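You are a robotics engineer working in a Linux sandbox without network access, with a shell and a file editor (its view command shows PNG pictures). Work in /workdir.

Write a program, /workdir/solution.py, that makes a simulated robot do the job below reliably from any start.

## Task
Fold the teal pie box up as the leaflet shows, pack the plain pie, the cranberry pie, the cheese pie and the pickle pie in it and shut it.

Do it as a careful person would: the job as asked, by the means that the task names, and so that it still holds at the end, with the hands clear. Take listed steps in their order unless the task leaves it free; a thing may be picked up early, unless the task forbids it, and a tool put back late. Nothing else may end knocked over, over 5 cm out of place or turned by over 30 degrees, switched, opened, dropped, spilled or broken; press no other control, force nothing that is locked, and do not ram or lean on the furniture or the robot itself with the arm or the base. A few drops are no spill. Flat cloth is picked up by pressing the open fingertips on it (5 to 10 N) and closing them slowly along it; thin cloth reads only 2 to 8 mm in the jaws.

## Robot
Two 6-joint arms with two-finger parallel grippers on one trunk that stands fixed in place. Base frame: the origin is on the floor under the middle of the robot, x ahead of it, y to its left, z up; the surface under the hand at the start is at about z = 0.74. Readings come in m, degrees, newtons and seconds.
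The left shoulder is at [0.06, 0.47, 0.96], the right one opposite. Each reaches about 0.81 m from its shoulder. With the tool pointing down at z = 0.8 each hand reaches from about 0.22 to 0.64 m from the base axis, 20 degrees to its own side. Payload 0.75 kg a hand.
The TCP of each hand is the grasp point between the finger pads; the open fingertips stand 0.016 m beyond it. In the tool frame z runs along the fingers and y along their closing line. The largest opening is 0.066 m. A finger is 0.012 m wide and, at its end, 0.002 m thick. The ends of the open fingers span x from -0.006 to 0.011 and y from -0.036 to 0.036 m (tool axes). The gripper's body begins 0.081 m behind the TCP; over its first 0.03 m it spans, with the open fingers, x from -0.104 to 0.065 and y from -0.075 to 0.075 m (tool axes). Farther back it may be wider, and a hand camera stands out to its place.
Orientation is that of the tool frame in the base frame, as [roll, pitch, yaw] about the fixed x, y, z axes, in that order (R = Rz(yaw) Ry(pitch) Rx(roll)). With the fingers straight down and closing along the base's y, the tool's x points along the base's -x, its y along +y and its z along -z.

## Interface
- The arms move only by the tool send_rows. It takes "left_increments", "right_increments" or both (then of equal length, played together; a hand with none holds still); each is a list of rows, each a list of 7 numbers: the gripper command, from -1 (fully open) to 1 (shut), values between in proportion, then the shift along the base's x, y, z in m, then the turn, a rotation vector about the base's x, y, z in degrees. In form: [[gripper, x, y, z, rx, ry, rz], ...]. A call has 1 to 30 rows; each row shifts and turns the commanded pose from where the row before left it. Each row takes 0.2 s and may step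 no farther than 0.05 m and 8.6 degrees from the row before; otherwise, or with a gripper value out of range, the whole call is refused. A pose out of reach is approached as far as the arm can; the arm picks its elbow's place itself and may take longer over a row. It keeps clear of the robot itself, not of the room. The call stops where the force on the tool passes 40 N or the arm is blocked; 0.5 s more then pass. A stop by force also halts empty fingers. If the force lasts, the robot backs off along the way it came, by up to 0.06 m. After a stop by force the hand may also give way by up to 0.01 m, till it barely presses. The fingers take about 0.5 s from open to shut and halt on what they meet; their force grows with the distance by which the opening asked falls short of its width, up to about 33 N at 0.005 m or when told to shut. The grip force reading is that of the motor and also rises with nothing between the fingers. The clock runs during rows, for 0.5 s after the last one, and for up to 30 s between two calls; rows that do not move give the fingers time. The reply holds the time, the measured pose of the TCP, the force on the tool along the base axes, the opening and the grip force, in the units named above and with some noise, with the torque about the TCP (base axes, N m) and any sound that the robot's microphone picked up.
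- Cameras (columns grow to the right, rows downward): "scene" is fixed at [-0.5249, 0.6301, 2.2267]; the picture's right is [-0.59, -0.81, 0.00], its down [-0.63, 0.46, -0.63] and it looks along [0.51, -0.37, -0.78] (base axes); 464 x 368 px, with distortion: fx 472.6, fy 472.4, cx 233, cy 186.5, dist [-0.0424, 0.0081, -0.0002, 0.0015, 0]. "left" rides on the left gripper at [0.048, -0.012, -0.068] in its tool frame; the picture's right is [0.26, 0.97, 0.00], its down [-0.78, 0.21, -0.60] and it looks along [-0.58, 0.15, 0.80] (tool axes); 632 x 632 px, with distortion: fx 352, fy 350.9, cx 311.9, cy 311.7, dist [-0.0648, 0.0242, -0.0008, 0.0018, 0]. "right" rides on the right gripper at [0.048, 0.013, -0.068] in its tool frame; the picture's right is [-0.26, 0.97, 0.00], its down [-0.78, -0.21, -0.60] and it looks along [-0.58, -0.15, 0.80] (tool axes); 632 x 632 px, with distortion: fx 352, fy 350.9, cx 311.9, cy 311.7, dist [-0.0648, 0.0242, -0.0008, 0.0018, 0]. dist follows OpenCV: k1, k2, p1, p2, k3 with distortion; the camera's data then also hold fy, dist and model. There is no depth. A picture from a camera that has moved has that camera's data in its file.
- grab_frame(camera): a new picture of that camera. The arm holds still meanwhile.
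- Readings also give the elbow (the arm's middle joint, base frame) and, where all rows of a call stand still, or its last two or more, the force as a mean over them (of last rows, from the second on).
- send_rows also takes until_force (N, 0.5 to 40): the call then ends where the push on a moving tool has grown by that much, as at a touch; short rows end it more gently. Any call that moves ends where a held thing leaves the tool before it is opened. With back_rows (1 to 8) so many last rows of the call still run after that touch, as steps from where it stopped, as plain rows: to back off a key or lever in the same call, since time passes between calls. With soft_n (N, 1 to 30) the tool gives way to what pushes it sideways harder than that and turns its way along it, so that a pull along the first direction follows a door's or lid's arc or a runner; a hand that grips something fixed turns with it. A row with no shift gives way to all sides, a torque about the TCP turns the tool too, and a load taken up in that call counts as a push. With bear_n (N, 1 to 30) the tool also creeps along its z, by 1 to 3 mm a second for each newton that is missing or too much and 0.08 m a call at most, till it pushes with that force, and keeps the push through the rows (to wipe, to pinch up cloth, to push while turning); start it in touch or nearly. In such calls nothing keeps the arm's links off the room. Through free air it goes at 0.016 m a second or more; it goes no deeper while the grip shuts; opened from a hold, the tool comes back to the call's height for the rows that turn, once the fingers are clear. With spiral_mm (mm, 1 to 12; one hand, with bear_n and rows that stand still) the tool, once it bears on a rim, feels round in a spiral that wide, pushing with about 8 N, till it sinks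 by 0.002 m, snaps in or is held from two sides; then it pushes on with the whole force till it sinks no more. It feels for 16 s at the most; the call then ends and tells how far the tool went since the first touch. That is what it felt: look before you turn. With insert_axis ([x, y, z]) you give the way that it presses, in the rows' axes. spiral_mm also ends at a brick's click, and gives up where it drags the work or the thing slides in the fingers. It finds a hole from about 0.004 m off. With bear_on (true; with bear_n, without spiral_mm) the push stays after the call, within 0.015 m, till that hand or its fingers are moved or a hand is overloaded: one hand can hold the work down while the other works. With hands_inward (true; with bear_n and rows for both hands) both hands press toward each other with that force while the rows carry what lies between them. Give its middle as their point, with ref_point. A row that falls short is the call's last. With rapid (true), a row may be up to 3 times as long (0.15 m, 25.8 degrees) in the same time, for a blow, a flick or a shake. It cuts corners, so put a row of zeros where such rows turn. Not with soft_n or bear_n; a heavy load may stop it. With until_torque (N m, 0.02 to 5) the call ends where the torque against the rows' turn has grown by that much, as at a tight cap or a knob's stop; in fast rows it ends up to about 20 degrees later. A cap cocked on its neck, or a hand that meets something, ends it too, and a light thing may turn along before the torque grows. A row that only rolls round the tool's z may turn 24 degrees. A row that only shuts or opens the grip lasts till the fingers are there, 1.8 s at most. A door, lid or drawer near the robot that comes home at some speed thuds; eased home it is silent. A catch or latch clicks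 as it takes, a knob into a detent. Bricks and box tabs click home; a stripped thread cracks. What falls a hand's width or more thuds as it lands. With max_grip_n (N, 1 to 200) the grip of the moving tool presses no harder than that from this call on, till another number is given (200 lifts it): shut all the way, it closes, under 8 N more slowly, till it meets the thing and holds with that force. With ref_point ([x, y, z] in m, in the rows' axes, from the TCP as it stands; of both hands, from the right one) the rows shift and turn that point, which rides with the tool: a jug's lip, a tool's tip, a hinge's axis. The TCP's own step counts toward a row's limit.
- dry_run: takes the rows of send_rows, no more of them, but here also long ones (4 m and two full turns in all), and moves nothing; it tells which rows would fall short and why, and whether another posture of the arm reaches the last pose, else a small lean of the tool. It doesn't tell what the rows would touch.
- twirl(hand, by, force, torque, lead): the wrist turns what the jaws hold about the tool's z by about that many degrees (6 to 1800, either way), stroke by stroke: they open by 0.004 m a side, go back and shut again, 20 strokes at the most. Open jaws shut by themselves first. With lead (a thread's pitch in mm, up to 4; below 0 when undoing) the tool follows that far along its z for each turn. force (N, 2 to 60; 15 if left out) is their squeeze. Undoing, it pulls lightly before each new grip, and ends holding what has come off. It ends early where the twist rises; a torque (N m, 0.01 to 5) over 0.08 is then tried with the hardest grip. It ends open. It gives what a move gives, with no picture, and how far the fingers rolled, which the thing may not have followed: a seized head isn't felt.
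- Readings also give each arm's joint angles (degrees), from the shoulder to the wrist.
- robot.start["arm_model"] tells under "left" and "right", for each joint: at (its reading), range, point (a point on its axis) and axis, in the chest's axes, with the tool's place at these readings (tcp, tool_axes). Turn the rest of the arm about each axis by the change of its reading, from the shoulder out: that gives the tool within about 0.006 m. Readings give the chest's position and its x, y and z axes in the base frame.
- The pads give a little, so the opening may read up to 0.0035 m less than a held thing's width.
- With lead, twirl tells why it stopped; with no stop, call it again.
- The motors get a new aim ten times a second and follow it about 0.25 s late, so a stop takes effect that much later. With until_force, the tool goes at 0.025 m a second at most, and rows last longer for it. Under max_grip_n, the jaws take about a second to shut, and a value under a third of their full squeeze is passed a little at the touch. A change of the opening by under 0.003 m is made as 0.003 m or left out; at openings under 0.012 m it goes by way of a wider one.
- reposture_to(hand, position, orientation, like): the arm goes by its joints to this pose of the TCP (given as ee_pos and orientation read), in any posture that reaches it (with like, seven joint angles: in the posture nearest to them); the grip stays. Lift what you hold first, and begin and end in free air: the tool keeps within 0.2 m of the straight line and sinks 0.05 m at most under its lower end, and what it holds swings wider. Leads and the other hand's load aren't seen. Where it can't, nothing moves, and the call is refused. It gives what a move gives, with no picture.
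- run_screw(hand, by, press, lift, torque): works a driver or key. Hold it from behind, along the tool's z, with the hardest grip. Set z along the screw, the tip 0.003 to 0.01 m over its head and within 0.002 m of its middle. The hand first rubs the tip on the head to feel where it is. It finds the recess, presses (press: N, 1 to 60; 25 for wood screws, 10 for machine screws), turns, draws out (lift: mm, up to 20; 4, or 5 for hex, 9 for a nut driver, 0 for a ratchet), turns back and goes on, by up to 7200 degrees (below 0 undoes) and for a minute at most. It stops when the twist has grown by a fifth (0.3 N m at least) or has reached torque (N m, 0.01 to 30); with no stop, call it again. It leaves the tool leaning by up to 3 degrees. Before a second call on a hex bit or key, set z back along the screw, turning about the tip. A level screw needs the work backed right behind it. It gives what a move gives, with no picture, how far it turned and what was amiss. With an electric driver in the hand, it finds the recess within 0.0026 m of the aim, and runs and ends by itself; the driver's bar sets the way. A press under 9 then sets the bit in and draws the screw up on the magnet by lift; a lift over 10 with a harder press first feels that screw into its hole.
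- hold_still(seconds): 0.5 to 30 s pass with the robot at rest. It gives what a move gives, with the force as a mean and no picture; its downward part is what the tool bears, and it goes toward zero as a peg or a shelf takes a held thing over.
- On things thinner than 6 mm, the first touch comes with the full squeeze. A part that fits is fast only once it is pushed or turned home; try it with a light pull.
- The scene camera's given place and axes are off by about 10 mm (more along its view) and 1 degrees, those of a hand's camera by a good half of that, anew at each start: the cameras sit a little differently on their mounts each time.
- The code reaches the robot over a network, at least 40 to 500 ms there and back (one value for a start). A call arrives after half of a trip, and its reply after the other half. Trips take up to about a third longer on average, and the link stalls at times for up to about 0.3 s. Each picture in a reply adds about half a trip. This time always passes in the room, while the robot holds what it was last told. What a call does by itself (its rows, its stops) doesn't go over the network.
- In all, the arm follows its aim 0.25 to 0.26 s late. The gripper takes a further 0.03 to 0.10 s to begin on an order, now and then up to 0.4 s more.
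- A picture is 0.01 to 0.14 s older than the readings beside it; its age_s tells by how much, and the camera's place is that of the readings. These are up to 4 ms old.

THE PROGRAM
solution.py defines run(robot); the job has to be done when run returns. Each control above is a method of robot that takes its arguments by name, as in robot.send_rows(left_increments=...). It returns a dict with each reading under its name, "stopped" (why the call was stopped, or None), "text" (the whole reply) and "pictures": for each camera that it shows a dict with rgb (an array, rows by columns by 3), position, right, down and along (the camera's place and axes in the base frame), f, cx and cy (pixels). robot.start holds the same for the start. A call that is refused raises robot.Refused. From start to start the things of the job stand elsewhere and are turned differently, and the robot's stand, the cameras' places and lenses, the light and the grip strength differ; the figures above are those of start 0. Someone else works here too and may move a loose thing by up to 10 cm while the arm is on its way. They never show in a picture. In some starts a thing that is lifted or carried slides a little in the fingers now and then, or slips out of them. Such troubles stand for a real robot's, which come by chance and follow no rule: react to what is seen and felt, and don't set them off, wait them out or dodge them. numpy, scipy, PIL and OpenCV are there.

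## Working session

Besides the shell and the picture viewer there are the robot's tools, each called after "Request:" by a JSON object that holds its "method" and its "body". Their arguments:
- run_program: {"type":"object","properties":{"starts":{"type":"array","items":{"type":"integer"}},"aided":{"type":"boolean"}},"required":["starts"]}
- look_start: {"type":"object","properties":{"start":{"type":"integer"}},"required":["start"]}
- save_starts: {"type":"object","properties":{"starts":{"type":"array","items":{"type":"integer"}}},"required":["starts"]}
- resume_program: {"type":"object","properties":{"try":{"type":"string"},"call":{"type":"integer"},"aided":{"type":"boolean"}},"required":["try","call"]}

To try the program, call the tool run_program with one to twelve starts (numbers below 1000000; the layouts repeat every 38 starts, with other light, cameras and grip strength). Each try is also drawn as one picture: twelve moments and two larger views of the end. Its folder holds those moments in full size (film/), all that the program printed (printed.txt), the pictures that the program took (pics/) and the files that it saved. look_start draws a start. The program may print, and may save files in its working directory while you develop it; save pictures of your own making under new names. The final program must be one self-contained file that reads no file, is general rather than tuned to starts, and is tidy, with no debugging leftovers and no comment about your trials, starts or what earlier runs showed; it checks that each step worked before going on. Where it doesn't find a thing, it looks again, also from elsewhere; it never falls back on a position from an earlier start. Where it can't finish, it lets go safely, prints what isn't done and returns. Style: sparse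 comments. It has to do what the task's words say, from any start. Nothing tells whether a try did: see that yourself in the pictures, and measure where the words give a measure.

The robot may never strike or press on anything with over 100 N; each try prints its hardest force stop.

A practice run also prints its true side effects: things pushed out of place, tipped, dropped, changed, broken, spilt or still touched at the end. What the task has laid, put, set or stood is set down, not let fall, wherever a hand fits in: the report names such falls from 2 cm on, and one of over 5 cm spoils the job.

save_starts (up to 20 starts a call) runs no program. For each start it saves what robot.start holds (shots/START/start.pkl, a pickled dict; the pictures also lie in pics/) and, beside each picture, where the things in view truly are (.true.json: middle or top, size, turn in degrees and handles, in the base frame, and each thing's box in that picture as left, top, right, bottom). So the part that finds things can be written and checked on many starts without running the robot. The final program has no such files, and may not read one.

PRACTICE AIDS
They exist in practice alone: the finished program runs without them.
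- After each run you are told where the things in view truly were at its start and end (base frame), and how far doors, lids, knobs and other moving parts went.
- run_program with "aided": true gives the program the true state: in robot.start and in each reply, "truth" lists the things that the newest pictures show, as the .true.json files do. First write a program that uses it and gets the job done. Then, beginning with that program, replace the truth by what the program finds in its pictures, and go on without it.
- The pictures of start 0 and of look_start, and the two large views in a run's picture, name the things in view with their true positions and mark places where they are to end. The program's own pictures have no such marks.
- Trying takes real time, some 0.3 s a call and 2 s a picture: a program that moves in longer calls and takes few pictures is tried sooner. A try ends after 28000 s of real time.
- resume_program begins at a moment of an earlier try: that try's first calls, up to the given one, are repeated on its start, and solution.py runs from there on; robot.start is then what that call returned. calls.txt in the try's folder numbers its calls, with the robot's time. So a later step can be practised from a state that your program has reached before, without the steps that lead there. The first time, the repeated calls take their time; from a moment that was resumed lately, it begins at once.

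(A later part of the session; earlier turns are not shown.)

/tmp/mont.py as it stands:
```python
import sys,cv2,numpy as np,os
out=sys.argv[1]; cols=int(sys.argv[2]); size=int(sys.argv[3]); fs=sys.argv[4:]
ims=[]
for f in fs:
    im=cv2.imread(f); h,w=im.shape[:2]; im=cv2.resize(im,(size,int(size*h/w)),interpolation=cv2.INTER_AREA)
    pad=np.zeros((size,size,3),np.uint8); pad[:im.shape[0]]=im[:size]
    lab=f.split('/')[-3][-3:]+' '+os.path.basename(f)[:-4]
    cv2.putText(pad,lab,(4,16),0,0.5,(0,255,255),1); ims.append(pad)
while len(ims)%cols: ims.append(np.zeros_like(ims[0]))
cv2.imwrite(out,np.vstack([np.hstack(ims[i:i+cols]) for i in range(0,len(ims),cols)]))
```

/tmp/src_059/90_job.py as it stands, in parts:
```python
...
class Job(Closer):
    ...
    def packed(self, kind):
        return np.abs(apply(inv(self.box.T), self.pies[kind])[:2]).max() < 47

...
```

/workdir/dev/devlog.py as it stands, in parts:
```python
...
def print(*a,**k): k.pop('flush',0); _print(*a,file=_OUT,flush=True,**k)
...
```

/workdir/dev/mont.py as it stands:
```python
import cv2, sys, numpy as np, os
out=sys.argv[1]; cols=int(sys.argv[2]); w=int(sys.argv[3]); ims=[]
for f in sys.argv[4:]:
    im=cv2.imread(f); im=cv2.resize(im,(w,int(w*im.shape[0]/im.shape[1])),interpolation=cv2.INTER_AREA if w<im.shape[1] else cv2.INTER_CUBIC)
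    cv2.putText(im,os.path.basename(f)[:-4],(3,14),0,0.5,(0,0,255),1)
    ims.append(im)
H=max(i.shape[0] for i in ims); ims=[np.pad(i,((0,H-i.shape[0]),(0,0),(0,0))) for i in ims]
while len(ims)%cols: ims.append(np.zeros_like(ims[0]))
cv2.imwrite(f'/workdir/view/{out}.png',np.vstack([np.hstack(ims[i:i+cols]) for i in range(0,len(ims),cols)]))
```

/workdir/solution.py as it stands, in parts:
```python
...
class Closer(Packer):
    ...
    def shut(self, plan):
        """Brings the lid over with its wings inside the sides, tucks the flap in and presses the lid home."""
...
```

Request:
{"method": "run_program", "body": {"starts": [376,406,418,420,423,426,428,431,435,440,448,452]}}

```text
start 376: the program ran to its end; ended at 2155 s after 652 calls; force stops 1, the hardest at 40 N; side effects: none; picture: runs/098_start376/film.png
truly, at the start (base frame, m): teal pie box middle [0.321, 0.171, 0.741], turned 25.0 degrees; plain pie middle [0.351, -0.303, 0.76], turned 48.0 degrees; teal pie box inside top [0.32, 0.172, 0.743], turned 25.0 degrees; cranberry pie middle [0.409, -0.238, 0.76], turned 88.0 degrees; cheese pie middle [0.285, -0.244, 0.76], turned 128.0 degrees; pickle pie middle [0.344, -0.179, 0.76], turned 168.0 degrees; teal pie box front wall middle [0.368, 0.067, 0.741], turned to -0.0 degrees (shut 90.0, open 0.0); teal pie box wall top middle [0.379, 0.043, 0.741], turned to -0.0 degrees (shut 90.0, open 0.0); teal pie box inner wall middle [0.39, 0.02, 0.741], turned to 0.0 degrees (shut 90.0, open 0.0); teal pie box left front ear middle [0.27, 0.019, 0.741], turned to -0.0 degrees (shut 90.0, open 0.0); teal pie box right front ear middle [0.469, 0.11, 0.741], turned to -0.0 degrees (shut 90.0, open 0.0); teal pie box left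 side middle [0.222, 0.125, 0.741], turned to 0.0 degrees (shut 90.0, open 0.0); pie tray middle [0.347, -0.241, 0.744], turned 48.0 degrees; teal pie box right side middle [0.42, 0.216, 0.741], turned to 0.0 degrees (shut 90.0, open 0.0); pie box leaflet middle [0.595, 0.165, 0.873], turned -86.0 degrees; teal pie box back wall middle [0.273, 0.275, 0.741], turned to -0.0 degrees (shut 90.0, open 0.0)
truly, at the end (base frame, m): teal pie box inside top [0.351, -0.001, 0.743], turned 1.0 degrees; pie tray middle [0.347, -0.241, 0.744], turned 48.0 degrees
truly, parts that move: teal pie box front wall turns from 90 (shut) to 0 (open) degrees: -0 at the start, -1.5 to 91.3 on the way, 89.5 at the end; teal pie box wall top turns from 90 (shut) to 0 (open) degrees: -0 at the start, -0.1 to 98.3 on the way, 79.5 at the end; teal pie box inner wall turns from 90 (shut) to 0 (open) degrees: 0 at the start, 0 to 110.2 on the way, 99.4 at the end; teal pie box left front ear turns from 90 (shut) to 0 (open) degrees: -0 at the start, -44.3 to 140.7 on the way, 89.6 at the end; teal pie box right front ear turns from 90 (shut) to 0 (open) degrees: -0 at the start, -49.1 to 134.5 on the way, 89.6 at the end; teal pie box left side turns from 90 (shut) to 0 (open) degrees: 0 at the start, 0 to 150.4 on the way, 89.4 at the end; teal pie box right side turns from 90 (shut) to 0 (open) degrees: 0 at the start, 0 to 151.7 on the way, 89.4 at the end; teal pie box back wall turns from 90 (shut) to 0 (open) degrees: -0 at the start, -0.2 to 90.6 on the way, 90 at the end
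The box is folded, packed and shut.

start 406: the program ran to its end; ended at 1831 s after 643 calls; force stops 1, the hardest at 40 N; side effects: none; picture: runs/098_start406/film.png
truly, at the start (base frame, m): teal pie box middle [0.387, 0.136, 0.741], turned 164.0 degrees; plain pie middle [0.242, -0.389, 0.76], turned -8.0 degrees; teal pie box inside top [0.386, 0.134, 0.743], turned 164.0 degrees; cranberry pie middle [0.329, -0.402, 0.76], turned 32.0 degrees; cheese pie middle [0.255, -0.302, 0.76], turned 72.0 degrees; pickle pie middle [0.342, -0.315, 0.76], turned 112.0 degrees; teal pie box back wall middle [0.354, 0.026, 0.741], turned to -0.0 degrees (shut 90.0, open 0.0); pie tray middle [0.292, -0.352, 0.744], turned -8.0 degrees; teal pie box lid middle [0.324, -0.079, 0.741], turned to 0.0 degrees (shut 90.0, open 0.0); teal pie box left back ear middle [0.459, -0.004, 0.741], turned to 0.0 degrees (shut 90.0, open 0.0); teal pie box right back ear middle [0.25, 0.058, 0.741], turned to 0.0 degrees (shut 90.0, open 0.0); teal pie box left lid wing middle [0.418, -0.11, 0.741], turned to 0.0 degrees (shut 90.0, open 0.0); teal pie box right lid wing middle [0.227, -0.053, 0.741], turned to 0.0 degrees (shut 90.0, open 0.0); teal pie box left side middle [0.492, 0.105, 0.741], turned to 0.0 degrees (shut 90.0, open 0.0); teal pie box right side middle [0.282, 0.167, 0.741], turned to 0.0 degrees (shut 90.0, open 0.0); teal pie box lid flap middle [0.294, -0.179, 0.741], turned to 0.0 degrees (shut 90.0, open 0.0)
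truly, at the end (base frame, m): pie tray middle [0.292, -0.352, 0.744], turned -8.0 degrees
truly, parts that move: teal pie box back wall turns from 90 (shut) to 0 (open) degrees: -0 at the start, -0.3 to 90.6 on the way, 89.9 at the end; teal pie box lid turns from 90 (shut) to 0 (open) degrees: 0 at the start, 0 to 92.3 on the way, 92.3 at the end; teal pie box left back ear turns from 90 (shut) to 0 (open) degrees: 0 at the start, -27.9 to 134.3 on the way, 89.5 at the end; teal pie box right back ear turns from 90 (shut) to 0 (open) degrees: 0 at the start, -43.3 to 132.6 on the way, 89.5 at the end; teal pie box left lid wing turns from 90 (shut) to 0 (open) degrees: 0 at the start, 0 to 162.7 on the way, 96.5 at the end; teal pie box right lid wing turns from 90 (shut) to 0 (open) degrees: 0 at the start, 0 to 158.1 on the way, 93.3 at the end; teal pie box left side turns from 90 (shut) to 0 (open) degrees: 0 at the start, 0 to 146.5 on the way, 89.4 at the end; teal pie box right side turns from 90 (shut) to 0 (open) degrees: 0 at the start, 0 to 150.1 on the way, 89.4 at the end
The box is folded, packed and shut.

start 418: the program ran to its end; ended at 1663 s after 587 calls; force stops 0; side effects: none; picture: runs/098_start418/film.png
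truly, at the start (base frame, m): teal pie box middle [0.44, 0.121, 0.741], turned 34.0 degrees; plain pie middle [0.435, -0.241, 0.76], turned 179.0 degrees; teal pie box inside top [0.439, 0.122, 0.743], turned 34.0 degrees; cranberry pie middle [0.347, -0.239, 0.76], turned -141.0 degrees; cheese pie middle [0.433, -0.329, 0.76], turned -101.0 degrees; pickle pie middle [0.345, -0.327, 0.76], turned -61.0 degrees; teal pie box left side middle [0.349, 0.06, 0.741], turned to 0.0 degrees (shut 90.0, open 0.0); teal pie box left front ear middle [0.414, -0.037, 0.741], turned to -0.0 degrees (shut 90.0, open 0.0); teal pie box left back ear middle [0.286, 0.154, 0.741], turned to 0.0 degrees (shut 90.0, open 0.0); pie tray middle [0.39, -0.284, 0.744], turned 179.0 degrees; teal pie box front wall middle [0.503, 0.026, 0.741], turned to -0.0 degrees (shut 90.0, open 0.0); teal pie box wall top middle [0.518, 0.004, 0.741], turned to -0.0 degrees (shut 90.0, open 0.0); teal pie box back wall middle [0.376, 0.216, 0.741], turned to -0.0 degrees (shut 90.0, open 0.0); teal pie box inner wall middle [0.532, -0.017, 0.741], turned to 0.0 degrees (shut 90.0, open 0.0); teal pie box left lid wing middle [0.231, 0.253, 0.741], turned to 0.0 degrees (shut 90.0, open 0.0); teal pie box right side middle [0.53, 0.182, 0.741], turned to 0.0 degrees (shut 90.0, open 0.0)
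truly, at the end (base frame, m): pie tray middle [0.39, -0.284, 0.744], turned 179.0 degrees
truly, parts that move: teal pie box left side turns from 90 (shut) to 0 (open) degrees: 0 at the start, 0 to 152 on the way, 89.4 at the end; teal pie box left front ear turns from 90 (shut) to 0 (open) degrees: -0 at the start, -50.4 to 139.6 on the way, 89.6 at the end; teal pie box left back ear turns from 90 (shut) to 0 (open) degrees: 0 at the start, -50.4 to 137.6 on the way, 89.5 at the end; teal pie box front wall turns from 90 (shut) to 0 (open) degrees: -0 at the start, -1.9 to 90.9 on the way, 89.5 at the end; teal pie box wall top turns from 90 (shut) to 0 (open) degrees: -0 at the start, -0 to 98.5 on the way, 79.6 at the end; teal pie box back wall turns from 90 (shut) to 0 (open) degrees: -0 at the start, -0.2 to 90.6 on the way, 89.3 at the end; teal pie box inner wall turns from 90 (shut) to 0 (open) degrees: 0 at the start, 0 to 109.2 on the way, 99.4 at the end; teal pie box left lid wing turns from 90 (shut) to 0 (open) degrees: 0 at the start, 0 to 162.2 on the way, 95.6 at the end
The box is folded, packed and shut.

start 420: the program ran to its end; ended at 1668 s after 568 calls; force stops 1, the hardest at 40 N; side effects: none; picture: runs/098_start420/film.png
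truly, at the start (base frame, m): teal pie box middle [0.469, 0.039, 0.741], turned 8.0 degrees; plain pie middle [0.446, -0.243, 0.76], turned 157.0 degrees; teal pie box inside top [0.469, 0.041, 0.743], turned 8.0 degrees; cranberry pie middle [0.365, -0.209, 0.76], turned -163.0 degrees; cheese pie middle [0.411, -0.324, 0.76], turned -123.0 degrees; pickle pie middle [0.33, -0.29, 0.76], turned -83.0 degrees; teal pie box left side middle [0.361, 0.023, 0.741], turned to 0.0 degrees (shut 90.0, open 0.0); teal pie box left back ear middle [0.345, 0.136, 0.741], turned to 0.0 degrees (shut 90.0, open 0.0); teal pie box back wall middle [0.452, 0.152, 0.741], turned to -0.0 degrees (shut 90.0, open 0.0); teal pie box left front ear middle [0.378, -0.092, 0.741], turned to -0.0 degrees (shut 90.0, open 0.0); teal pie box left lid wing middle [0.338, 0.249, 0.741], turned to 0.0 degrees (shut 90.0, open 0.0); teal pie box front wall middle [0.486, -0.074, 0.741], turned to -0.0 degrees (shut 90.0, open 0.0); teal pie box wall top middle [0.49, -0.099, 0.741], turned to 0.0 degrees (shut 90.0, open 0.0); pie tray middle [0.388, -0.266, 0.744], turned 157.0 degrees; teal pie box lid middle [0.436, 0.26, 0.741], turned to 0.0 degrees (shut 90.0, open 0.0); teal pie box right side middle [0.577, 0.055, 0.741], turned to 0.0 degrees (shut 90.0, open 0.0)
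truly, at the end (base frame, m): pie tray middle [0.388, -0.266, 0.744], turned 157.0 degrees
truly, parts that move: teal pie box left side turns from 90 (shut) to 0 (open) degrees: 0 at the start, 0 to 150.2 on the way, 89.4 at the end; teal pie box left back ear turns from 90 (shut) to 0 (open) degrees: 0 at the start, -43.6 to 133.7 on the way, 89.5 at the end; teal pie box back wall turns from 90 (shut) to 0 (open) degrees: -0 at the start, -0.4 to 90.6 on the way, 89.8 at the end; teal pie box left front ear turns from 90 (shut) to 0 (open) degrees: -0 at the start, -43.7 to 138.7 on the way, 89.6 at the end; teal pie box left lid wing turns from 90 (shut) to 0 (open) degrees: 0 at the start, 0 to 162.3 on the way, 94.6 at the end; teal pie box front wall turns from 90 (shut) to 0 (open) degrees: -0 at the start, -3.7 to 90.9 on the way, 89.5 at the end; teal pie box wall top turns from 90 (shut) to 0 (open) degrees: 0 at the start, 0 to 98.4 on the way, 79.4 at the end; teal pie box lid turns from 90 (shut) to 0 (open) degrees: 0 at the start, -0.4 to 92.3 on the way, 92.3 at the end
The box is folded, packed and shut.

start 423: the program ran to its end; ended at 1857 s after 605 calls; force stops 1, the hardest at 40 N; side effects: none; picture: runs/098_start423/film.png
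truly, at the start (base frame, m): teal pie box middle [0.388, 0.124, 0.741], turned -15.0 degrees; plain pie middle [0.447, -0.349, 0.76], turned 65.0 degrees; teal pie box inside top [0.388, 0.126, 0.743], turned -15.0 degrees; cranberry pie middle [0.484, -0.27, 0.76], turned 105.0 degrees; cheese pie middle [0.367, -0.312, 0.76], turned 145.0 degrees; pickle pie middle [0.405, -0.232, 0.76], turned -175.0 degrees; teal pie box front wall middle [0.359, 0.014, 0.741], turned to -0.0 degrees (shut 90.0, open 0.0); teal pie box wall top middle [0.353, -0.011, 0.741], turned to 0.0 degrees (shut 90.0, open 0.0); teal pie box left front ear middle [0.253, 0.039, 0.741], turned to -0.0 degrees (shut 90.0, open 0.0); teal pie box inner wall middle [0.346, -0.036, 0.741], turned to 0.0 degrees (shut 90.0, open 0.0); teal pie box left side middle [0.282, 0.152, 0.741], turned to 0.0 degrees (shut 90.0, open 0.0); teal pie box right front ear middle [0.464, -0.016, 0.741], turned to -0.0 degrees (shut 90.0, open 0.0); teal pie box right side middle [0.494, 0.097, 0.741], turned to 0.0 degrees (shut 90.0, open 0.0); pie tray middle [0.426, -0.291, 0.744], turned 65.0 degrees; teal pie box back wall middle [0.417, 0.235, 0.741], turned to -0.0 degrees (shut 90.0, open 0.0); teal pie box left back ear middle [0.311, 0.262, 0.741], turned to 0.0 degrees (shut 90.0, open 0.0)
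truly, at the end (base frame, m): pie tray middle [0.426, -0.291, 0.744], turned 65.0 degrees
truly, parts that move: teal pie box front wall turns from 90 (shut) to 0 (open) degrees: -0 at the start, -2.3 to 92 on the way, 89.5 at the end; teal pie box wall top turns from 90 (shut) to 0 (open) degrees: 0 at the start, 0 to 98.7 on the way, 79.6 at the end; teal pie box left front ear turns from 90 (shut) to 0 (open) degrees: -0 at the start, -58.5 to 138.5 on the way, 89.6 at the end; teal pie box inner wall turns from 90 (shut) to 0 (open) degrees: 0 at the start, 0 to 109.8 on the way, 99.3 at the end; teal pie box left side turns from 90 (shut) to 0 (open) degrees: 0 at the start, 0 to 154.4 on the way, 89.4 at the end; teal pie box right front ear turns from 90 (shut) to 0 (open) degrees: -0 at the start, -27.9 to 133.7 on the way, 89.6 at the end; teal pie box right side turns from 90 (shut) to 0 (open) degrees: 0 at the start, 0 to 146.3 on the way, 89.4 at the end; teal pie box back wall turns from 90 (shut) to 0 (open) degrees: -0 at the start, -0.3 to 90.6 on the way, 90 at the end
The box is folded, packed and shut.

start 426: the program ran to its end; ended at 1900 s after 634 calls; force stops 0; side effects: none; picture: runs/098_start426/film.png
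truly, at the start (base frame, m): teal pie box middle [0.273, 0.069, 0.741], turned 31.0 degrees; plain pie middle [0.372, -0.303, 0.76], turned 171.0 degrees; teal pie box inside top [0.273, 0.07, 0.743], turned 31.0 degrees; cranberry pie middle [0.285, -0.288, 0.76], turned -149.0 degrees; cheese pie middle [0.357, -0.39, 0.76], turned -109.0 degrees; pickle pie middle [0.27, -0.375, 0.76], turned -69.0 degrees; teal pie box front wall middle [0.332, -0.029, 0.741], turned to -0.0 degrees (shut 90.0, open 0.0); teal pie box wall top middle [0.346, -0.051, 0.741], turned to -0.0 degrees (shut 90.0, open 0.0); teal pie box left front ear middle [0.24, -0.088, 0.741], turned to 0.0 degrees (shut 90.0, open 0.0); teal pie box inner wall middle [0.359, -0.073, 0.741], turned to -0.0 degrees (shut 90.0, open 0.0); teal pie box left side middle [0.18, 0.012, 0.741], turned to 0.0 degrees (shut 90.0, open 0.0); teal pie box right front ear middle [0.427, 0.025, 0.741], turned to -0.0 degrees (shut 90.0, open 0.0); teal pie box right side middle [0.367, 0.125, 0.741], turned to -0.0 degrees (shut 90.0, open 0.0); teal pie box back wall middle [0.214, 0.166, 0.741], turned to -0.0 degrees (shut 90.0, open 0.0); pie tray middle [0.321, -0.339, 0.744], turned 171.0 degrees; teal pie box right back ear middle [0.308, 0.222, 0.741], turned to 0.0 degrees (shut 90.0, open 0.0)
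truly, at the end (base frame, m): teal pie box inside top [0.344, -0.005, 0.743], turned 1.0 degrees; pie tray middle [0.321, -0.339, 0.744], turned 171.0 degrees
truly, parts that move: teal pie box front wall turns from 90 (shut) to 0 (open) degrees: -0 at the start, -1.7 to 90.9 on the way, 89.5 at the end; teal pie box wall top turns from 90 (shut) to 0 (open) degrees: -0 at the start, -0 to 98.5 on the way, 79.5 at the end; teal pie box left front ear turns from 90 (shut) to 0 (open) degrees: 0 at the start, -72.4 to 137.8 on the way, 89.6 at the end; teal pie box inner wall turns from 90 (shut) to 0 (open) degrees: -0 at the start, -0 to 109.4 on the way, 99.5 at the end; teal pie box left side turns from 90 (shut) to 0 (open) degrees: 0 at the start, 0 to 158.7 on the way, 90.9 at the end; teal pie box right front ear turns from 90 (shut) to 0 (open) degrees: -0 at the start, -51 to 132.7 on the way, 89.6 at the end; teal pie box right side turns from 90 (shut) to 0 (open) degrees: -0 at the start, -0 to 152.2 on the way, 89.4 at the end; teal pie box back wall turns from 90 (shut) to 0 (open) degrees: -0 at the start, -0.2 to 90.6 on the way, 89.6 at the end
The box is folded, packed and shut.

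start 428: the program ran to its end; ended at 1543 s after 526 calls; force stops 0; side effects: none; picture: runs/098_start428/film.png
truly, at the start (base frame, m): teal pie box middle [0.394, 0.15, 0.741], turned 37.0 degrees; plain pie middle [0.311, -0.317, 0.76], turned -13.0 degrees; teal pie box inside top [0.393, 0.151, 0.743], turned 37.0 degrees; cranberry pie middle [0.397, -0.337, 0.76], turned 27.0 degrees; cheese pie middle [0.331, -0.232, 0.76], turned 67.0 degrees; pickle pie middle [0.417, -0.251, 0.76], turned 107.0 degrees; teal pie box left side middle [0.306, 0.084, 0.741], turned to 0.0 degrees (shut 90.0, open 0.0); teal pie box left front ear middle [0.377, -0.009, 0.741], turned to -0.0 degrees (shut 90.0, open 0.0); pie tray middle [0.364, -0.284, 0.744], turned -13.0 degrees; teal pie box front wall middle [0.462, 0.058, 0.741], turned to -0.0 degrees (shut 90.0, open 0.0); teal pie box wall top middle [0.478, 0.037, 0.741], turned to -0.0 degrees (shut 90.0, open 0.0); teal pie box left back ear middle [0.238, 0.175, 0.741], turned to 0.0 degrees (shut 90.0, open 0.0); teal pie box inner wall middle [0.493, 0.017, 0.741], turned to 0.0 degrees (shut 90.0, open 0.0); teal pie box back wall middle [0.325, 0.241, 0.741], turned to -0.0 degrees (shut 90.0, open 0.0); teal pie box right side middle [0.481, 0.215, 0.741], turned to 0.0 degrees (shut 90.0, open 0.0); teal pie box right front ear middle [0.551, 0.121, 0.741], turned to -0.0 degrees (shut 90.0, open 0.0)
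truly, at the end (base frame, m): teal pie box inside top [0.345, -0.008, 0.743], turned -1.0 degrees; pie tray middle [0.364, -0.284, 0.744], turned -13.0 degrees
truly, parts that move: teal pie box left side turns from 90 (shut) to 0 (open) degrees: 0 at the start, 0 to 152.5 on the way, 89.4 at the end; teal pie box left front ear turns from 90 (shut) to 0 (open) degrees: -0 at the start, -52.1 to 142.5 on the way, 89.6 at the end; teal pie box front wall turns from 90 (shut) to 0 (open) degrees: -0 at the start, -0 to 92.2 on the way, 89.5 at the end; teal pie box wall top turns from 90 (shut) to 0 (open) degrees: -0 at the start, -0 to 98.2 on the way, 79.5 at the end; teal pie box left back ear turns from 90 (shut) to 0 (open) degrees: 0 at the start, -52.1 to 135.4 on the way, 89.6 at the end; teal pie box inner wall turns from 90 (shut) to 0 (open) degrees: 0 at the start, 0 to 109.5 on the way, 99.5 at the end; teal pie box back wall turns from 90 (shut) to 0 (open) degrees: -0 at the start, -0 to 90.6 on the way, 89.9 at the end; teal pie box right side turns from 90 (shut) to 0 (open) degrees: 0 at the start, 0 to 150.1 on the way, 89.4 at the end
The box is folded, packed and shut.

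start 431: the program ran to its end; ended at 1727 s after 544 calls; force stops 0; side effects: none; picture: runs/098_start431/film.png
truly, at the start (base frame, m): teal pie box middle [0.326, 0.171, 0.741], turned -14.0 degrees; plain pie middle [0.502, -0.214, 0.76], turned 119.0 degrees; teal pie box inside top [0.327, 0.173, 0.743], turned -14.0 degrees; cranberry pie middle [0.46, -0.137, 0.76], turned 159.0 degrees; cheese pie middle [0.425, -0.256, 0.76], turned -161.0 degrees; pickle pie middle [0.382, -0.179, 0.76], turned -121.0 degrees; pie tray middle [0.442, -0.197, 0.744], turned 119.0 degrees; teal pie box front wall middle [0.298, 0.06, 0.741], turned to -0.0 degrees (shut 90.0, open 0.0); teal pie box wall top middle [0.291, 0.035, 0.741], turned to -0.0 degrees (shut 90.0, open 0.0); teal pie box right front ear middle [0.403, 0.031, 0.741], turned to -0.0 degrees (shut 90.0, open 0.0); teal pie box inner wall middle [0.285, 0.011, 0.741], turned to 0.0 degrees (shut 90.0, open 0.0); teal pie box right side middle [0.432, 0.144, 0.741], turned to 0.0 degrees (shut 90.0, open 0.0); teal pie box left front ear middle [0.192, 0.085, 0.741], turned to -0.0 degrees (shut 90.0, open 0.0); teal pie box left side middle [0.22, 0.198, 0.741], turned to 0.0 degrees (shut 90.0, open 0.0); teal pie box back wall middle [0.354, 0.282, 0.741], turned to -0.0 degrees (shut 90.0, open 0.0); teal pie box right back ear middle [0.46, 0.254, 0.741], turned to 0.0 degrees (shut 90.0, open 0.0)
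truly, at the end (base frame, m): teal pie box middle [0.343, 0.008, 0.741], turned -1.0 degrees
truly, parts that move: teal pie box front wall turns from 90 (shut) to 0 (open) degrees: -0 at the start, -3.4 to 90.8 on the way, 89.5 at the end; teal pie box wall top turns from 90 (shut) to 0 (open) degrees: -0 at the start, -0 to 98.2 on the way, 79.6 at the end; teal pie box right front ear turns from 90 (shut) to 0 (open) degrees: -0 at the start, -73.2 to 137.1 on the way, 89.6 at the end; teal pie box inner wall turns from 90 (shut) to 0 (open) degrees: 0 at the start, 0 to 109.1 on the way, 99.3 at the end; teal pie box right side turns from 90 (shut) to 0 (open) degrees: 0 at the start, 0 to 159 on the way, 89.4 at the end; teal pie box left front ear turns from 90 (shut) to 0 (open) degrees: -0 at the start, -54.1 to 138.4 on the way, 89.6 at the end; teal pie box left side turns from 90 (shut) to 0 (open) degrees: 0 at the start, 0 to 153.1 on the way, 89.4 at the end; teal pie box back wall turns from 90 (shut) to 0 (open) degrees: -0 at the start, -0.4 to 90.6 on the way, 89.8 at the end
The box is folded, packed and shut.

start 435: the program ran to its end; ended at 1883 s after 618 calls; force stops 0; side effects: none; picture: runs/098_start435/film.png
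truly, at the start (base frame, m): teal pie box middle [0.478, 0.143, 0.741], turned 9.0 degrees; plain pie middle [0.433, -0.188, 0.76], turned 137.0 degrees; teal pie box inside top [0.478, 0.145, 0.743], turned 9.0 degrees; cranberry pie middle [0.369, -0.127, 0.76], turned 177.0 degrees; cheese pie middle [0.372, -0.252, 0.76], turned -143.0 degrees; pickle pie middle [0.308, -0.191, 0.76], turned -103.0 degrees; teal pie box left side middle [0.371, 0.126, 0.741], turned to 0.0 degrees (shut 90.0, open 0.0); teal pie box left front ear middle [0.389, 0.011, 0.741], turned to -0.0 degrees (shut 90.0, open 0.0); pie tray middle [0.37, -0.189, 0.744], turned 137.0 degrees; teal pie box front wall middle [0.496, 0.03, 0.741], turned to -0.0 degrees (shut 90.0, open 0.0); teal pie box left back ear middle [0.353, 0.238, 0.741], turned to 0.0 degrees (shut 90.0, open 0.0); teal pie box wall top middle [0.5, 0.004, 0.741], turned to 0.0 degrees (shut 90.0, open 0.0); teal pie box inner wall middle [0.504, -0.021, 0.741], turned to 0.0 degrees (shut 90.0, open 0.0); teal pie box back wall middle [0.461, 0.256, 0.741], turned to -0.0 degrees (shut 90.0, open 0.0); teal pie box right side middle [0.586, 0.16, 0.741], turned to 0.0 degrees (shut 90.0, open 0.0); teal pie box right front ear middle [0.604, 0.044, 0.741], turned to -0.0 degrees (shut 90.0, open 0.0)
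truly, at the end (base frame, m): teal pie box inside top [0.327, 0.053, 0.743], turned 0.0 degrees
truly, parts that move: teal pie box left side turns from 90 (shut) to 0 (open) degrees: 0 at the start, 0 to 150.7 on the way, 89.4 at the end; teal pie box left front ear turns from 90 (shut) to 0 (open) degrees: -0 at the start, -45.4 to 143.1 on the way, 89.6 at the end; teal pie box front wall turns from 90 (shut) to 0 (open) degrees: -0 at the start, -0 to 90.9 on the way, 89.5 at the end; teal pie box left back ear turns from 90 (shut) to 0 (open) degrees: 0 at the start, -45.4 to 134.7 on the way, 89.5 at the end; teal pie box wall top turns from 90 (shut) to 0 (open) degrees: 0 at the start, 0 to 98.4 on the way, 79.4 at the end; teal pie box inner wall turns from 90 (shut) to 0 (open) degrees: 0 at the start, 0 to 110.4 on the way, 99.5 at the end; teal pie box back wall turns from 90 (shut) to 0 (open) degrees: -0 at the start, -0.2 to 90.6 on the way, 89.9 at the end; teal pie box right side turns from 90 (shut) to 0 (open) degrees: 0 at the start, 0 to 152.1 on the way, 89.4 at the end
The box is folded, packed and shut.

start 440: the program ran to its end; ended at 2090 s after 657 calls; force stops 0; side effects: none; picture: runs/098_start440/film.png
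truly, at the start (base frame, m): teal pie box middle [0.369, 0.179, 0.741], turned 159.0 degrees; plain pie middle [0.257, -0.305, 0.76], turned -51.0 degrees; teal pie box inside top [0.368, 0.178, 0.743], turned 159.0 degrees; cranberry pie middle [0.312, -0.373, 0.76], turned -11.0 degrees; cheese pie middle [0.326, -0.25, 0.76], turned 29.0 degrees; pickle pie middle [0.381, -0.319, 0.76], turned 69.0 degrees; teal pie box lid middle [0.287, -0.029, 0.741], turned to 0.0 degrees (shut 90.0, open 0.0); teal pie box right lid wing middle [0.193, 0.005, 0.741], turned to 0.0 degrees (shut 90.0, open 0.0); teal pie box back wall middle [0.327, 0.073, 0.741], turned to -0.0 degrees (shut 90.0, open 0.0); teal pie box left lid wing middle [0.378, -0.068, 0.741], turned to 0.0 degrees (shut 90.0, open 0.0); teal pie box lid flap middle [0.249, -0.126, 0.741], turned to 0.0 degrees (shut 90.0, open 0.0); teal pie box right back ear middle [0.226, 0.113, 0.741], turned to 0.0 degrees (shut 90.0, open 0.0); teal pie box left back ear middle [0.428, 0.034, 0.741], turned to 0.0 degrees (shut 90.0, open 0.0); pie tray middle [0.319, -0.312, 0.744], turned -51.0 degrees; teal pie box right side middle [0.267, 0.219, 0.741], turned to 0.0 degrees (shut 90.0, open 0.0); teal pie box left side middle [0.47, 0.139, 0.741], turned to 0.0 degrees (shut 90.0, open 0.0)
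truly, at the end (base frame, m): teal pie box inside top [0.345, -0.009, 0.743], turned 0.0 degrees; pie tray middle [0.319, -0.312, 0.744], turned -51.0 degrees
truly, parts that move: teal pie box lid turns from 90 (shut) to 0 (open) degrees: 0 at the start, -0.1 to 92.4 on the way, 92.4 at the end; teal pie box right lid wing turns from 90 (shut) to 0 (open) degrees: 0 at the start, 0 to 159.9 on the way, 94.3 at the end; teal pie box back wall turns from 90 (shut) to 0 (open) degrees: -0 at the start, -0.2 to 90.6 on the way, 89.8 at the end; teal pie box left lid wing turns from 90 (shut) to 0 (open) degrees: 0 at the start, 0 to 164.6 on the way, 97.4 at the end; teal pie box lid flap turns from 90 (shut) to 0 (open) degrees: 0 at the start, -0.6 to 119.7 on the way, 87.8 at the end; teal pie box right back ear turns from 90 (shut) to 0 (open) degrees: 0 at the start, -58.3 to 141.8 on the way, 89.5 at the end; teal pie box left back ear turns from 90 (shut) to 0 (open) degrees: 0 at the start, -29.1 to 132.9 on the way, 89.5 at the end; teal pie box right side turns from 90 (shut) to 0 (open) degrees: 0 at the start, 0 to 154.4 on the way, 89.7 at the end
The box is folded, packed and shut.

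start 448: the program ran to its end; ended at 2236 s after 677 calls; force stops 0; side effects: none; picture: runs/098_start448/film.png
truly, at the start (base frame, m): teal pie box middle [0.37, 0.001, 0.741], turned -29.0 degrees; plain pie middle [0.383, -0.295, 0.76], turned -174.0 degrees; teal pie box inside top [0.371, 0.002, 0.743], turned -29.0 degrees; cranberry pie middle [0.296, -0.304, 0.76], turned -134.0 degrees; cheese pie middle [0.393, -0.382, 0.76], turned -94.0 degrees; pickle pie middle [0.305, -0.391, 0.76], turned -54.0 degrees; teal pie box left side middle [0.275, 0.054, 0.741], turned to 0.0 degrees (shut 90.0, open 0.0); teal pie box left front ear middle [0.219, -0.049, 0.741], turned to -0.0 degrees (shut 90.0, open 0.0); teal pie box front wall middle [0.315, -0.099, 0.741], turned to -0.0 degrees (shut 90.0, open 0.0); teal pie box wall top middle [0.303, -0.122, 0.741], turned to 0.0 degrees (shut 90.0, open 0.0); pie tray middle [0.344, -0.343, 0.744], turned -174.0 degrees; teal pie box inner wall middle [0.291, -0.144, 0.741], turned to 0.0 degrees (shut 90.0, open 0.0); teal pie box left back ear middle [0.33, 0.153, 0.741], turned to 0.0 degrees (shut 90.0, open 0.0); teal pie box back wall middle [0.425, 0.101, 0.741], turned to -0.0 degrees (shut 90.0, open 0.0); teal pie box right side middle [0.466, -0.052, 0.741], turned to 0.0 degrees (shut 90.0, open 0.0); teal pie box right front ear middle [0.41, -0.154, 0.741], turned to -0.0 degrees (shut 90.0, open 0.0)
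truly, at the end (base frame, m): pie tray middle [0.344, -0.343, 0.744], turned -174.0 degrees
truly, parts that move: teal pie box left side turns from 90 (shut) to 0 (open) degrees: 0 at the start, 0 to 153.6 on the way, 89.4 at the end; teal pie box left front ear turns from 90 (shut) to 0 (open) degrees: -0 at the start, -55.9 to 140.6 on the way, 89.6 at the end; teal pie box front wall turns from 90 (shut) to 0 (open) degrees: -0 at the start, -0.9 to 91 on the way, 89.5 at the end; teal pie box wall top turns from 90 (shut) to 0 (open) degrees: 0 at the start, 0 to 98 on the way, 79.5 at the end; teal pie box inner wall turns from 90 (shut) to 0 (open) degrees: 0 at the start, 0 to 110.3 on the way, 99.5 at the end; teal pie box left back ear turns from 90 (shut) to 0 (open) degrees: 0 at the start, -55.9 to 137.2 on the way, 89.6 at the end; teal pie box back wall turns from 90 (shut) to 0 (open) degrees: -0 at the start, -0.2 to 90.6 on the way, 89.9 at the end; teal pie box right side turns from 90 (shut) to 0 (open) degrees: 0 at the start, 0 to 148.3 on the way, 89.4 at the end
The box is folded, packed and shut.

start 452: the program ran to its end; ended at 2030 s after 654 calls; force stops 0; side effects: none; picture: runs/098_start452/film.png
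truly, at the start (base frame, m): teal pie box middle [0.321, 0.171, 0.741], turned 25.0 degrees; plain pie middle [0.351, -0.303, 0.76], turned 48.0 degrees; teal pie box inside top [0.32, 0.172, 0.743], turned 25.0 degrees; cranberry pie middle [0.409, -0.238, 0.76], turned 88.0 degrees; cheese pie middle [0.285, -0.244, 0.76], turned 128.0 degrees; pickle pie middle [0.344, -0.179, 0.76], turned 168.0 degrees; teal pie box front wall middle [0.368, 0.067, 0.741], turned to -0.0 degrees (shut 90.0, open 0.0); teal pie box wall top middle [0.379, 0.043, 0.741], turned to -0.0 degrees (shut 90.0, open 0.0); teal pie box inner wall middle [0.39, 0.02, 0.741], turned to 0.0 degrees (shut 90.0, open 0.0); teal pie box left front ear middle [0.27, 0.019, 0.741], turned to -0.0 degrees (shut 90.0, open 0.0); teal pie box right front ear middle [0.469, 0.11, 0.741], turned to -0.0 degrees (shut 90.0, open 0.0); teal pie box left side middle [0.222, 0.125, 0.741], turned to 0.0 degrees (shut 90.0, open 0.0); teal pie box right side middle [0.42, 0.216, 0.741], turned to 0.0 degrees (shut 90.0, open 0.0); pie box leaflet middle [0.595, 0.165, 0.873], turned -86.0 degrees; teal pie box back wall middle [0.273, 0.275, 0.741], turned to -0.0 degrees (shut 90.0, open 0.0); pie tray middle [0.347, -0.241, 0.744], turned 48.0 degrees
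truly, at the end (base frame, m): teal pie box inside top [0.35, 0.001, 0.743], turned 0.0 degrees; pie tray middle [0.347, -0.241, 0.744], turned 48.0 degrees
truly, parts that move: teal pie box front wall turns from 90 (shut) to 0 (open) degrees: -0 at the start, -1.8 to 91.9 on the way, 89.5 at the end; teal pie box wall top turns from 90 (shut) to 0 (open) degrees: -0 at the start, -0 to 98.2 on the way, 79.5 at the end; teal pie box inner wall turns from 90 (shut) to 0 (open) degrees: 0 at the start, 0 to 109.7 on the way, 99.5 at the end; teal pie box left front ear turns from 90 (shut) to 0 (open) degrees: -0 at the start, -59.2 to 136 on the way, 89.6 at the end; teal pie box right front ear turns from 90 (shut) to 0 (open) degrees: -0 at the start, -47.2 to 129.8 on the way, 89.6 at the end; teal pie box left side turns from 90 (shut) to 0 (open) degrees: 0 at the start, 0 to 154.6 on the way, 89.4 at the end; teal pie box right side turns from 90 (shut) to 0 (open) degrees: 0 at the start, 0 to 151.2 on the way, 89.4 at the end; teal pie box back wall turns from 90 (shut) to 0 (open) degrees: -0 at the start, -0.1 to 90.6 on the way, 89.9 at the end
The box is folded, packed and shut.
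```

```bash
cd /workdir && cmp solution.py runs/098_start452/solution.py && echo same && cat > /tmp/ends.py <<'E'
import sys,glob,os,json,subprocess,numpy as np
run=sys.argv[1]; packed=[]; shut=[]
for d in sorted(glob.glob(f'/workdir/runs/{run}_*')):
    fs=sorted(glob.glob(d+'/pics/*.png'),key=lambda f:int(os.path.basename(f).split('_')[0]))
    n=[int(os.path.basename(f).split('_')[0]) for f in fs]
    k=max(i for i in range(1,len(n)) if n[i]-n[i-1]>=15)
    packed.append(fs[k-4]); shut+=[fs[k],fs[-1]]
    print(d[-3:],n[k-5:],open(d+'/printed.txt').read().strip())
subprocess.run(['python3','/tmp/mont.py','/workdir/view/packed.png','4','400']+packed)
subprocess.run(['python3','/tmp/mont.py','/workdir/view/shut.png','6','320']+shut)
E
python3 /tmp/ends.py 098
```

```text
same
376 [671, 679, 681, 683, 688, 708, 710] The box is folded, packed and shut.
406 [653, 660, 662, 665, 671, 690, 692, 694] The box is folded, packed and shut.
418 [603, 609, 611, 614, 619, 638, 640, 643] The box is folded, packed and shut.
420 [583, 589, 591, 594, 599, 617, 619, 622] The box is folded, packed and shut.
423 [616, 624, 627, 629, 635, 653, 655, 657] The box is folded, packed and shut.
426 [649, 655, 658, 660, 665, 683, 685, 687] The box is folded, packed and shut.
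428 [536, 541, 544, 546, 552, 570, 574, 577] The box is folded, packed and shut.
431 [555, 561, 563, 566, 571, 591, 593, 595] The box is folded, packed and shut.
435 [639, 644, 646, 648, 653, 672, 674, 676] The box is folded, packed and shut.
440 [667, 675, 677, 679, 684, 706, 711, 713] The box is folded, packed and shut.
448 [686, 694, 696, 698, 705, 723, 726, 729] The box is folded, packed and shut.
452 [672, 674, 678, 680, 687, 705, 708, 711] The box is folded, packed and shut.
```

View /workdir/view/packed.png

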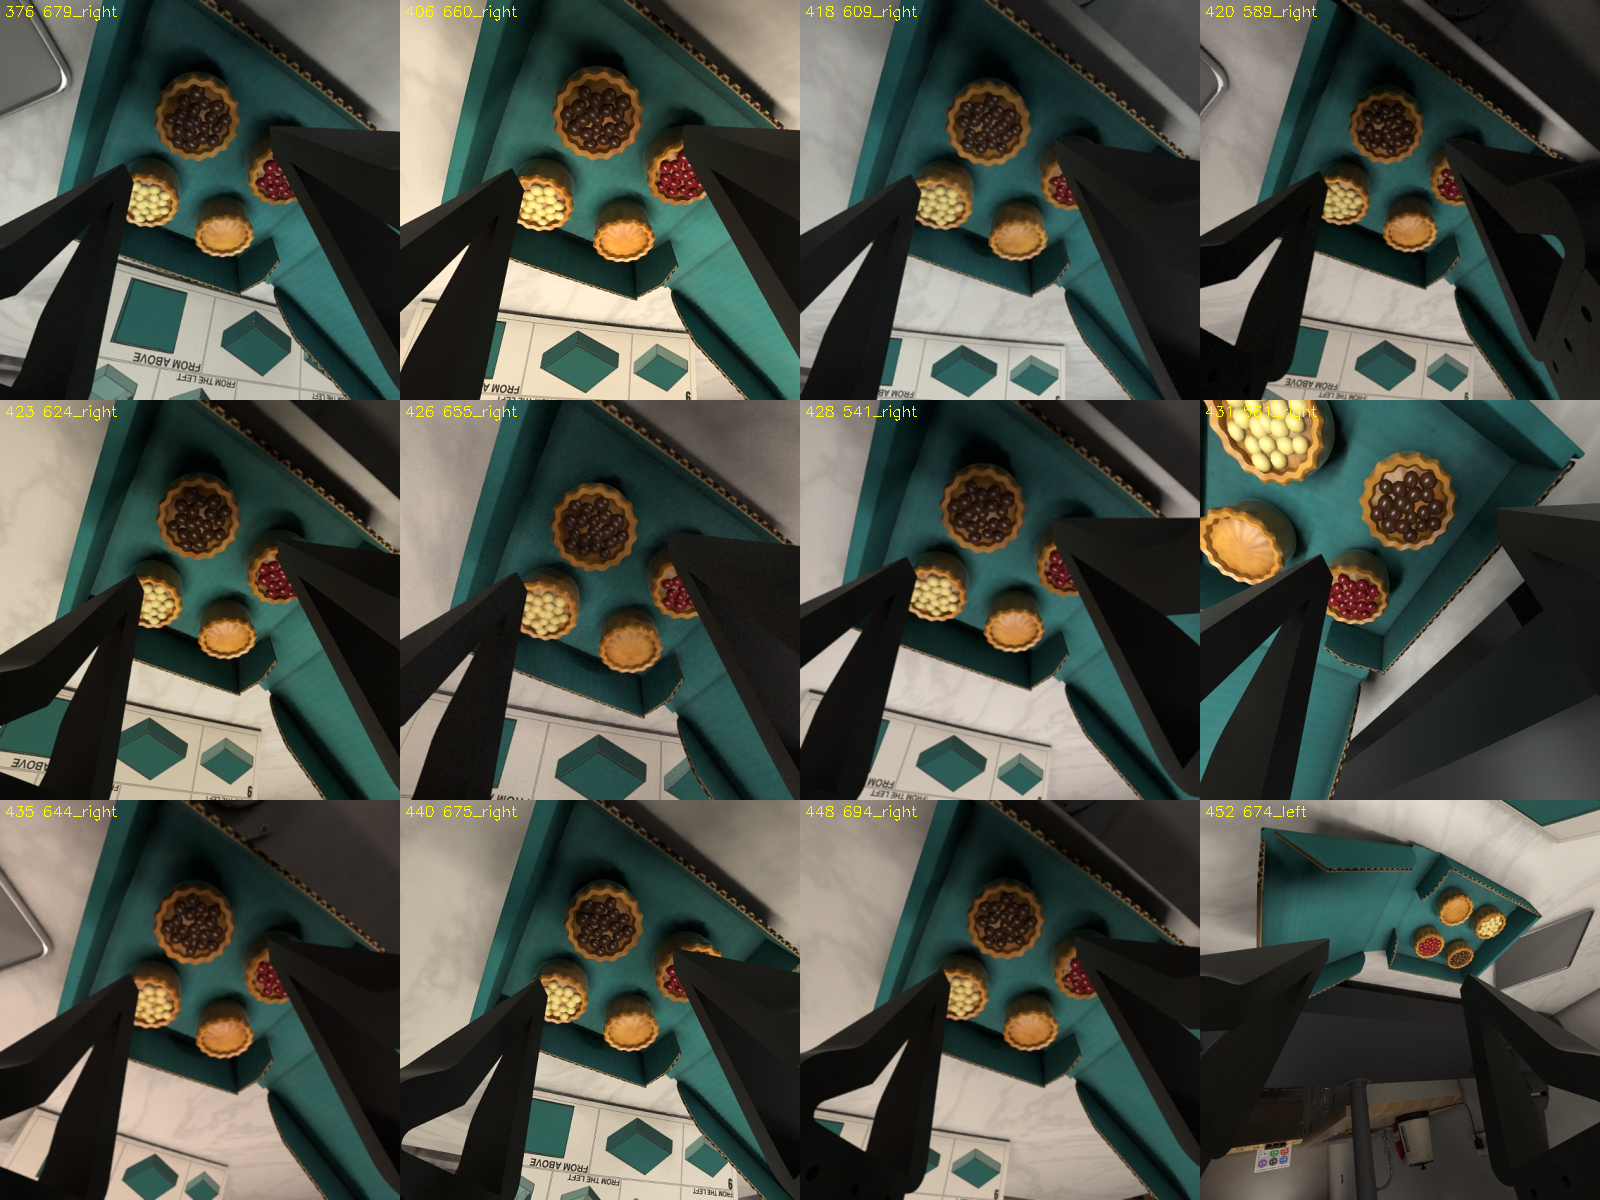

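View /workdir/view/shut.png

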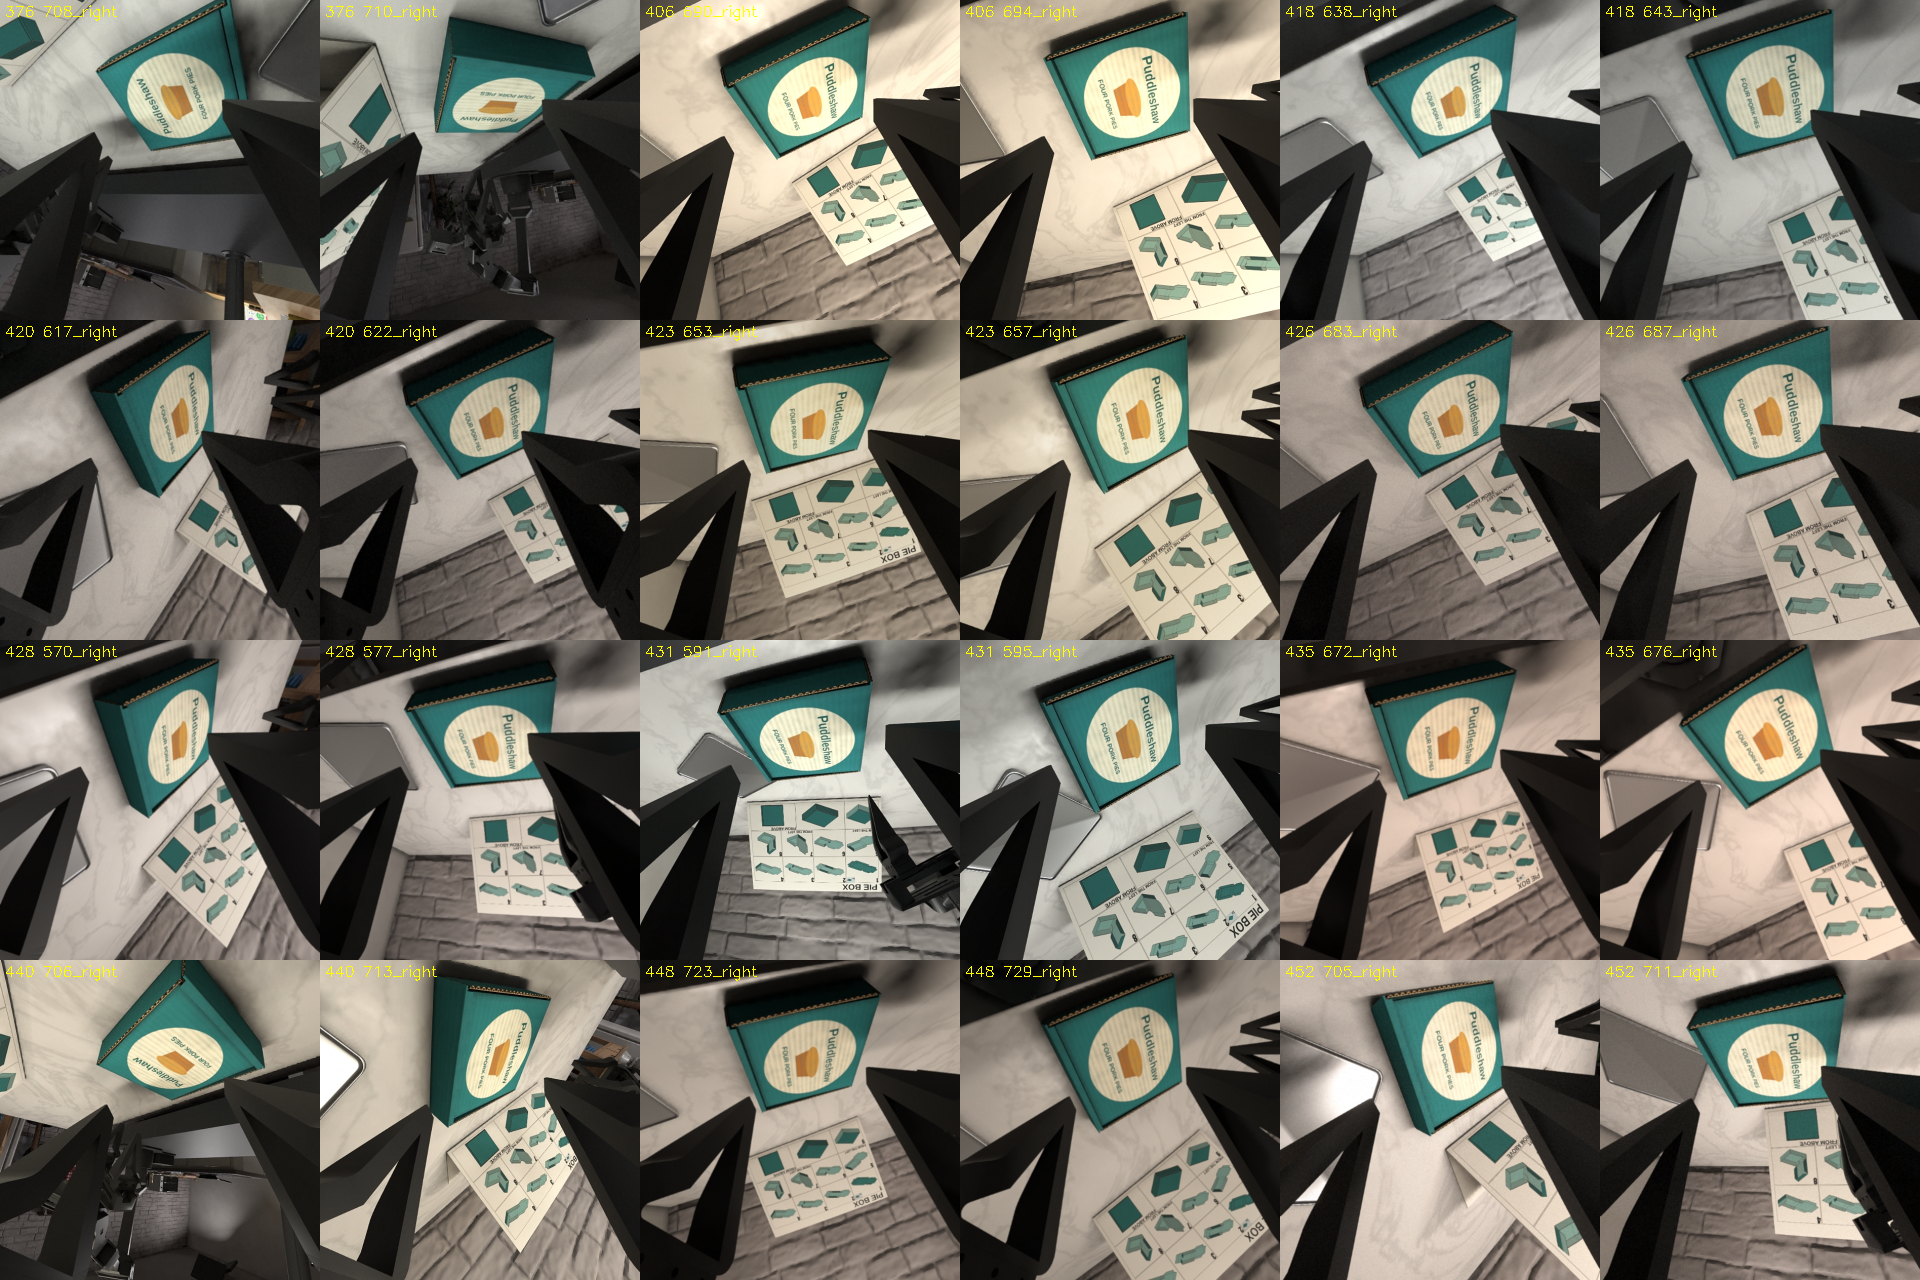

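```bash
cd /workdir && cmp solution.py runs/098_start452/solution.py && echo "identical to the tested file" && python3 -c "import solution" && grep -nE "^(import|from) " solution.py; grep -nE "print\(|open\(|truth|pickle\.|imwrite|imread|np\.load|TODO|start [0-9]" solution.py
```

```text
identical to the tested file
6:import copy
7:import re
8:from collections import namedtuple
9:from contextlib import suppress
10:from itertools import islice, product
12:import cv2
13:import numpy as np
14:from scipy.ndimage import map_coordinates
15:from scipy.optimize import linear_sum_assignment
16:from scipy.spatial.transform import Rotation
2671:                    print(f"The {hand} hand is not clear: {error}")
2681:            print(f"Stopped: {error}. Not done: {', '.join(name for name, _ in steps[index:])}.")
2684:        print("The box is folded, packed and shut.")
```

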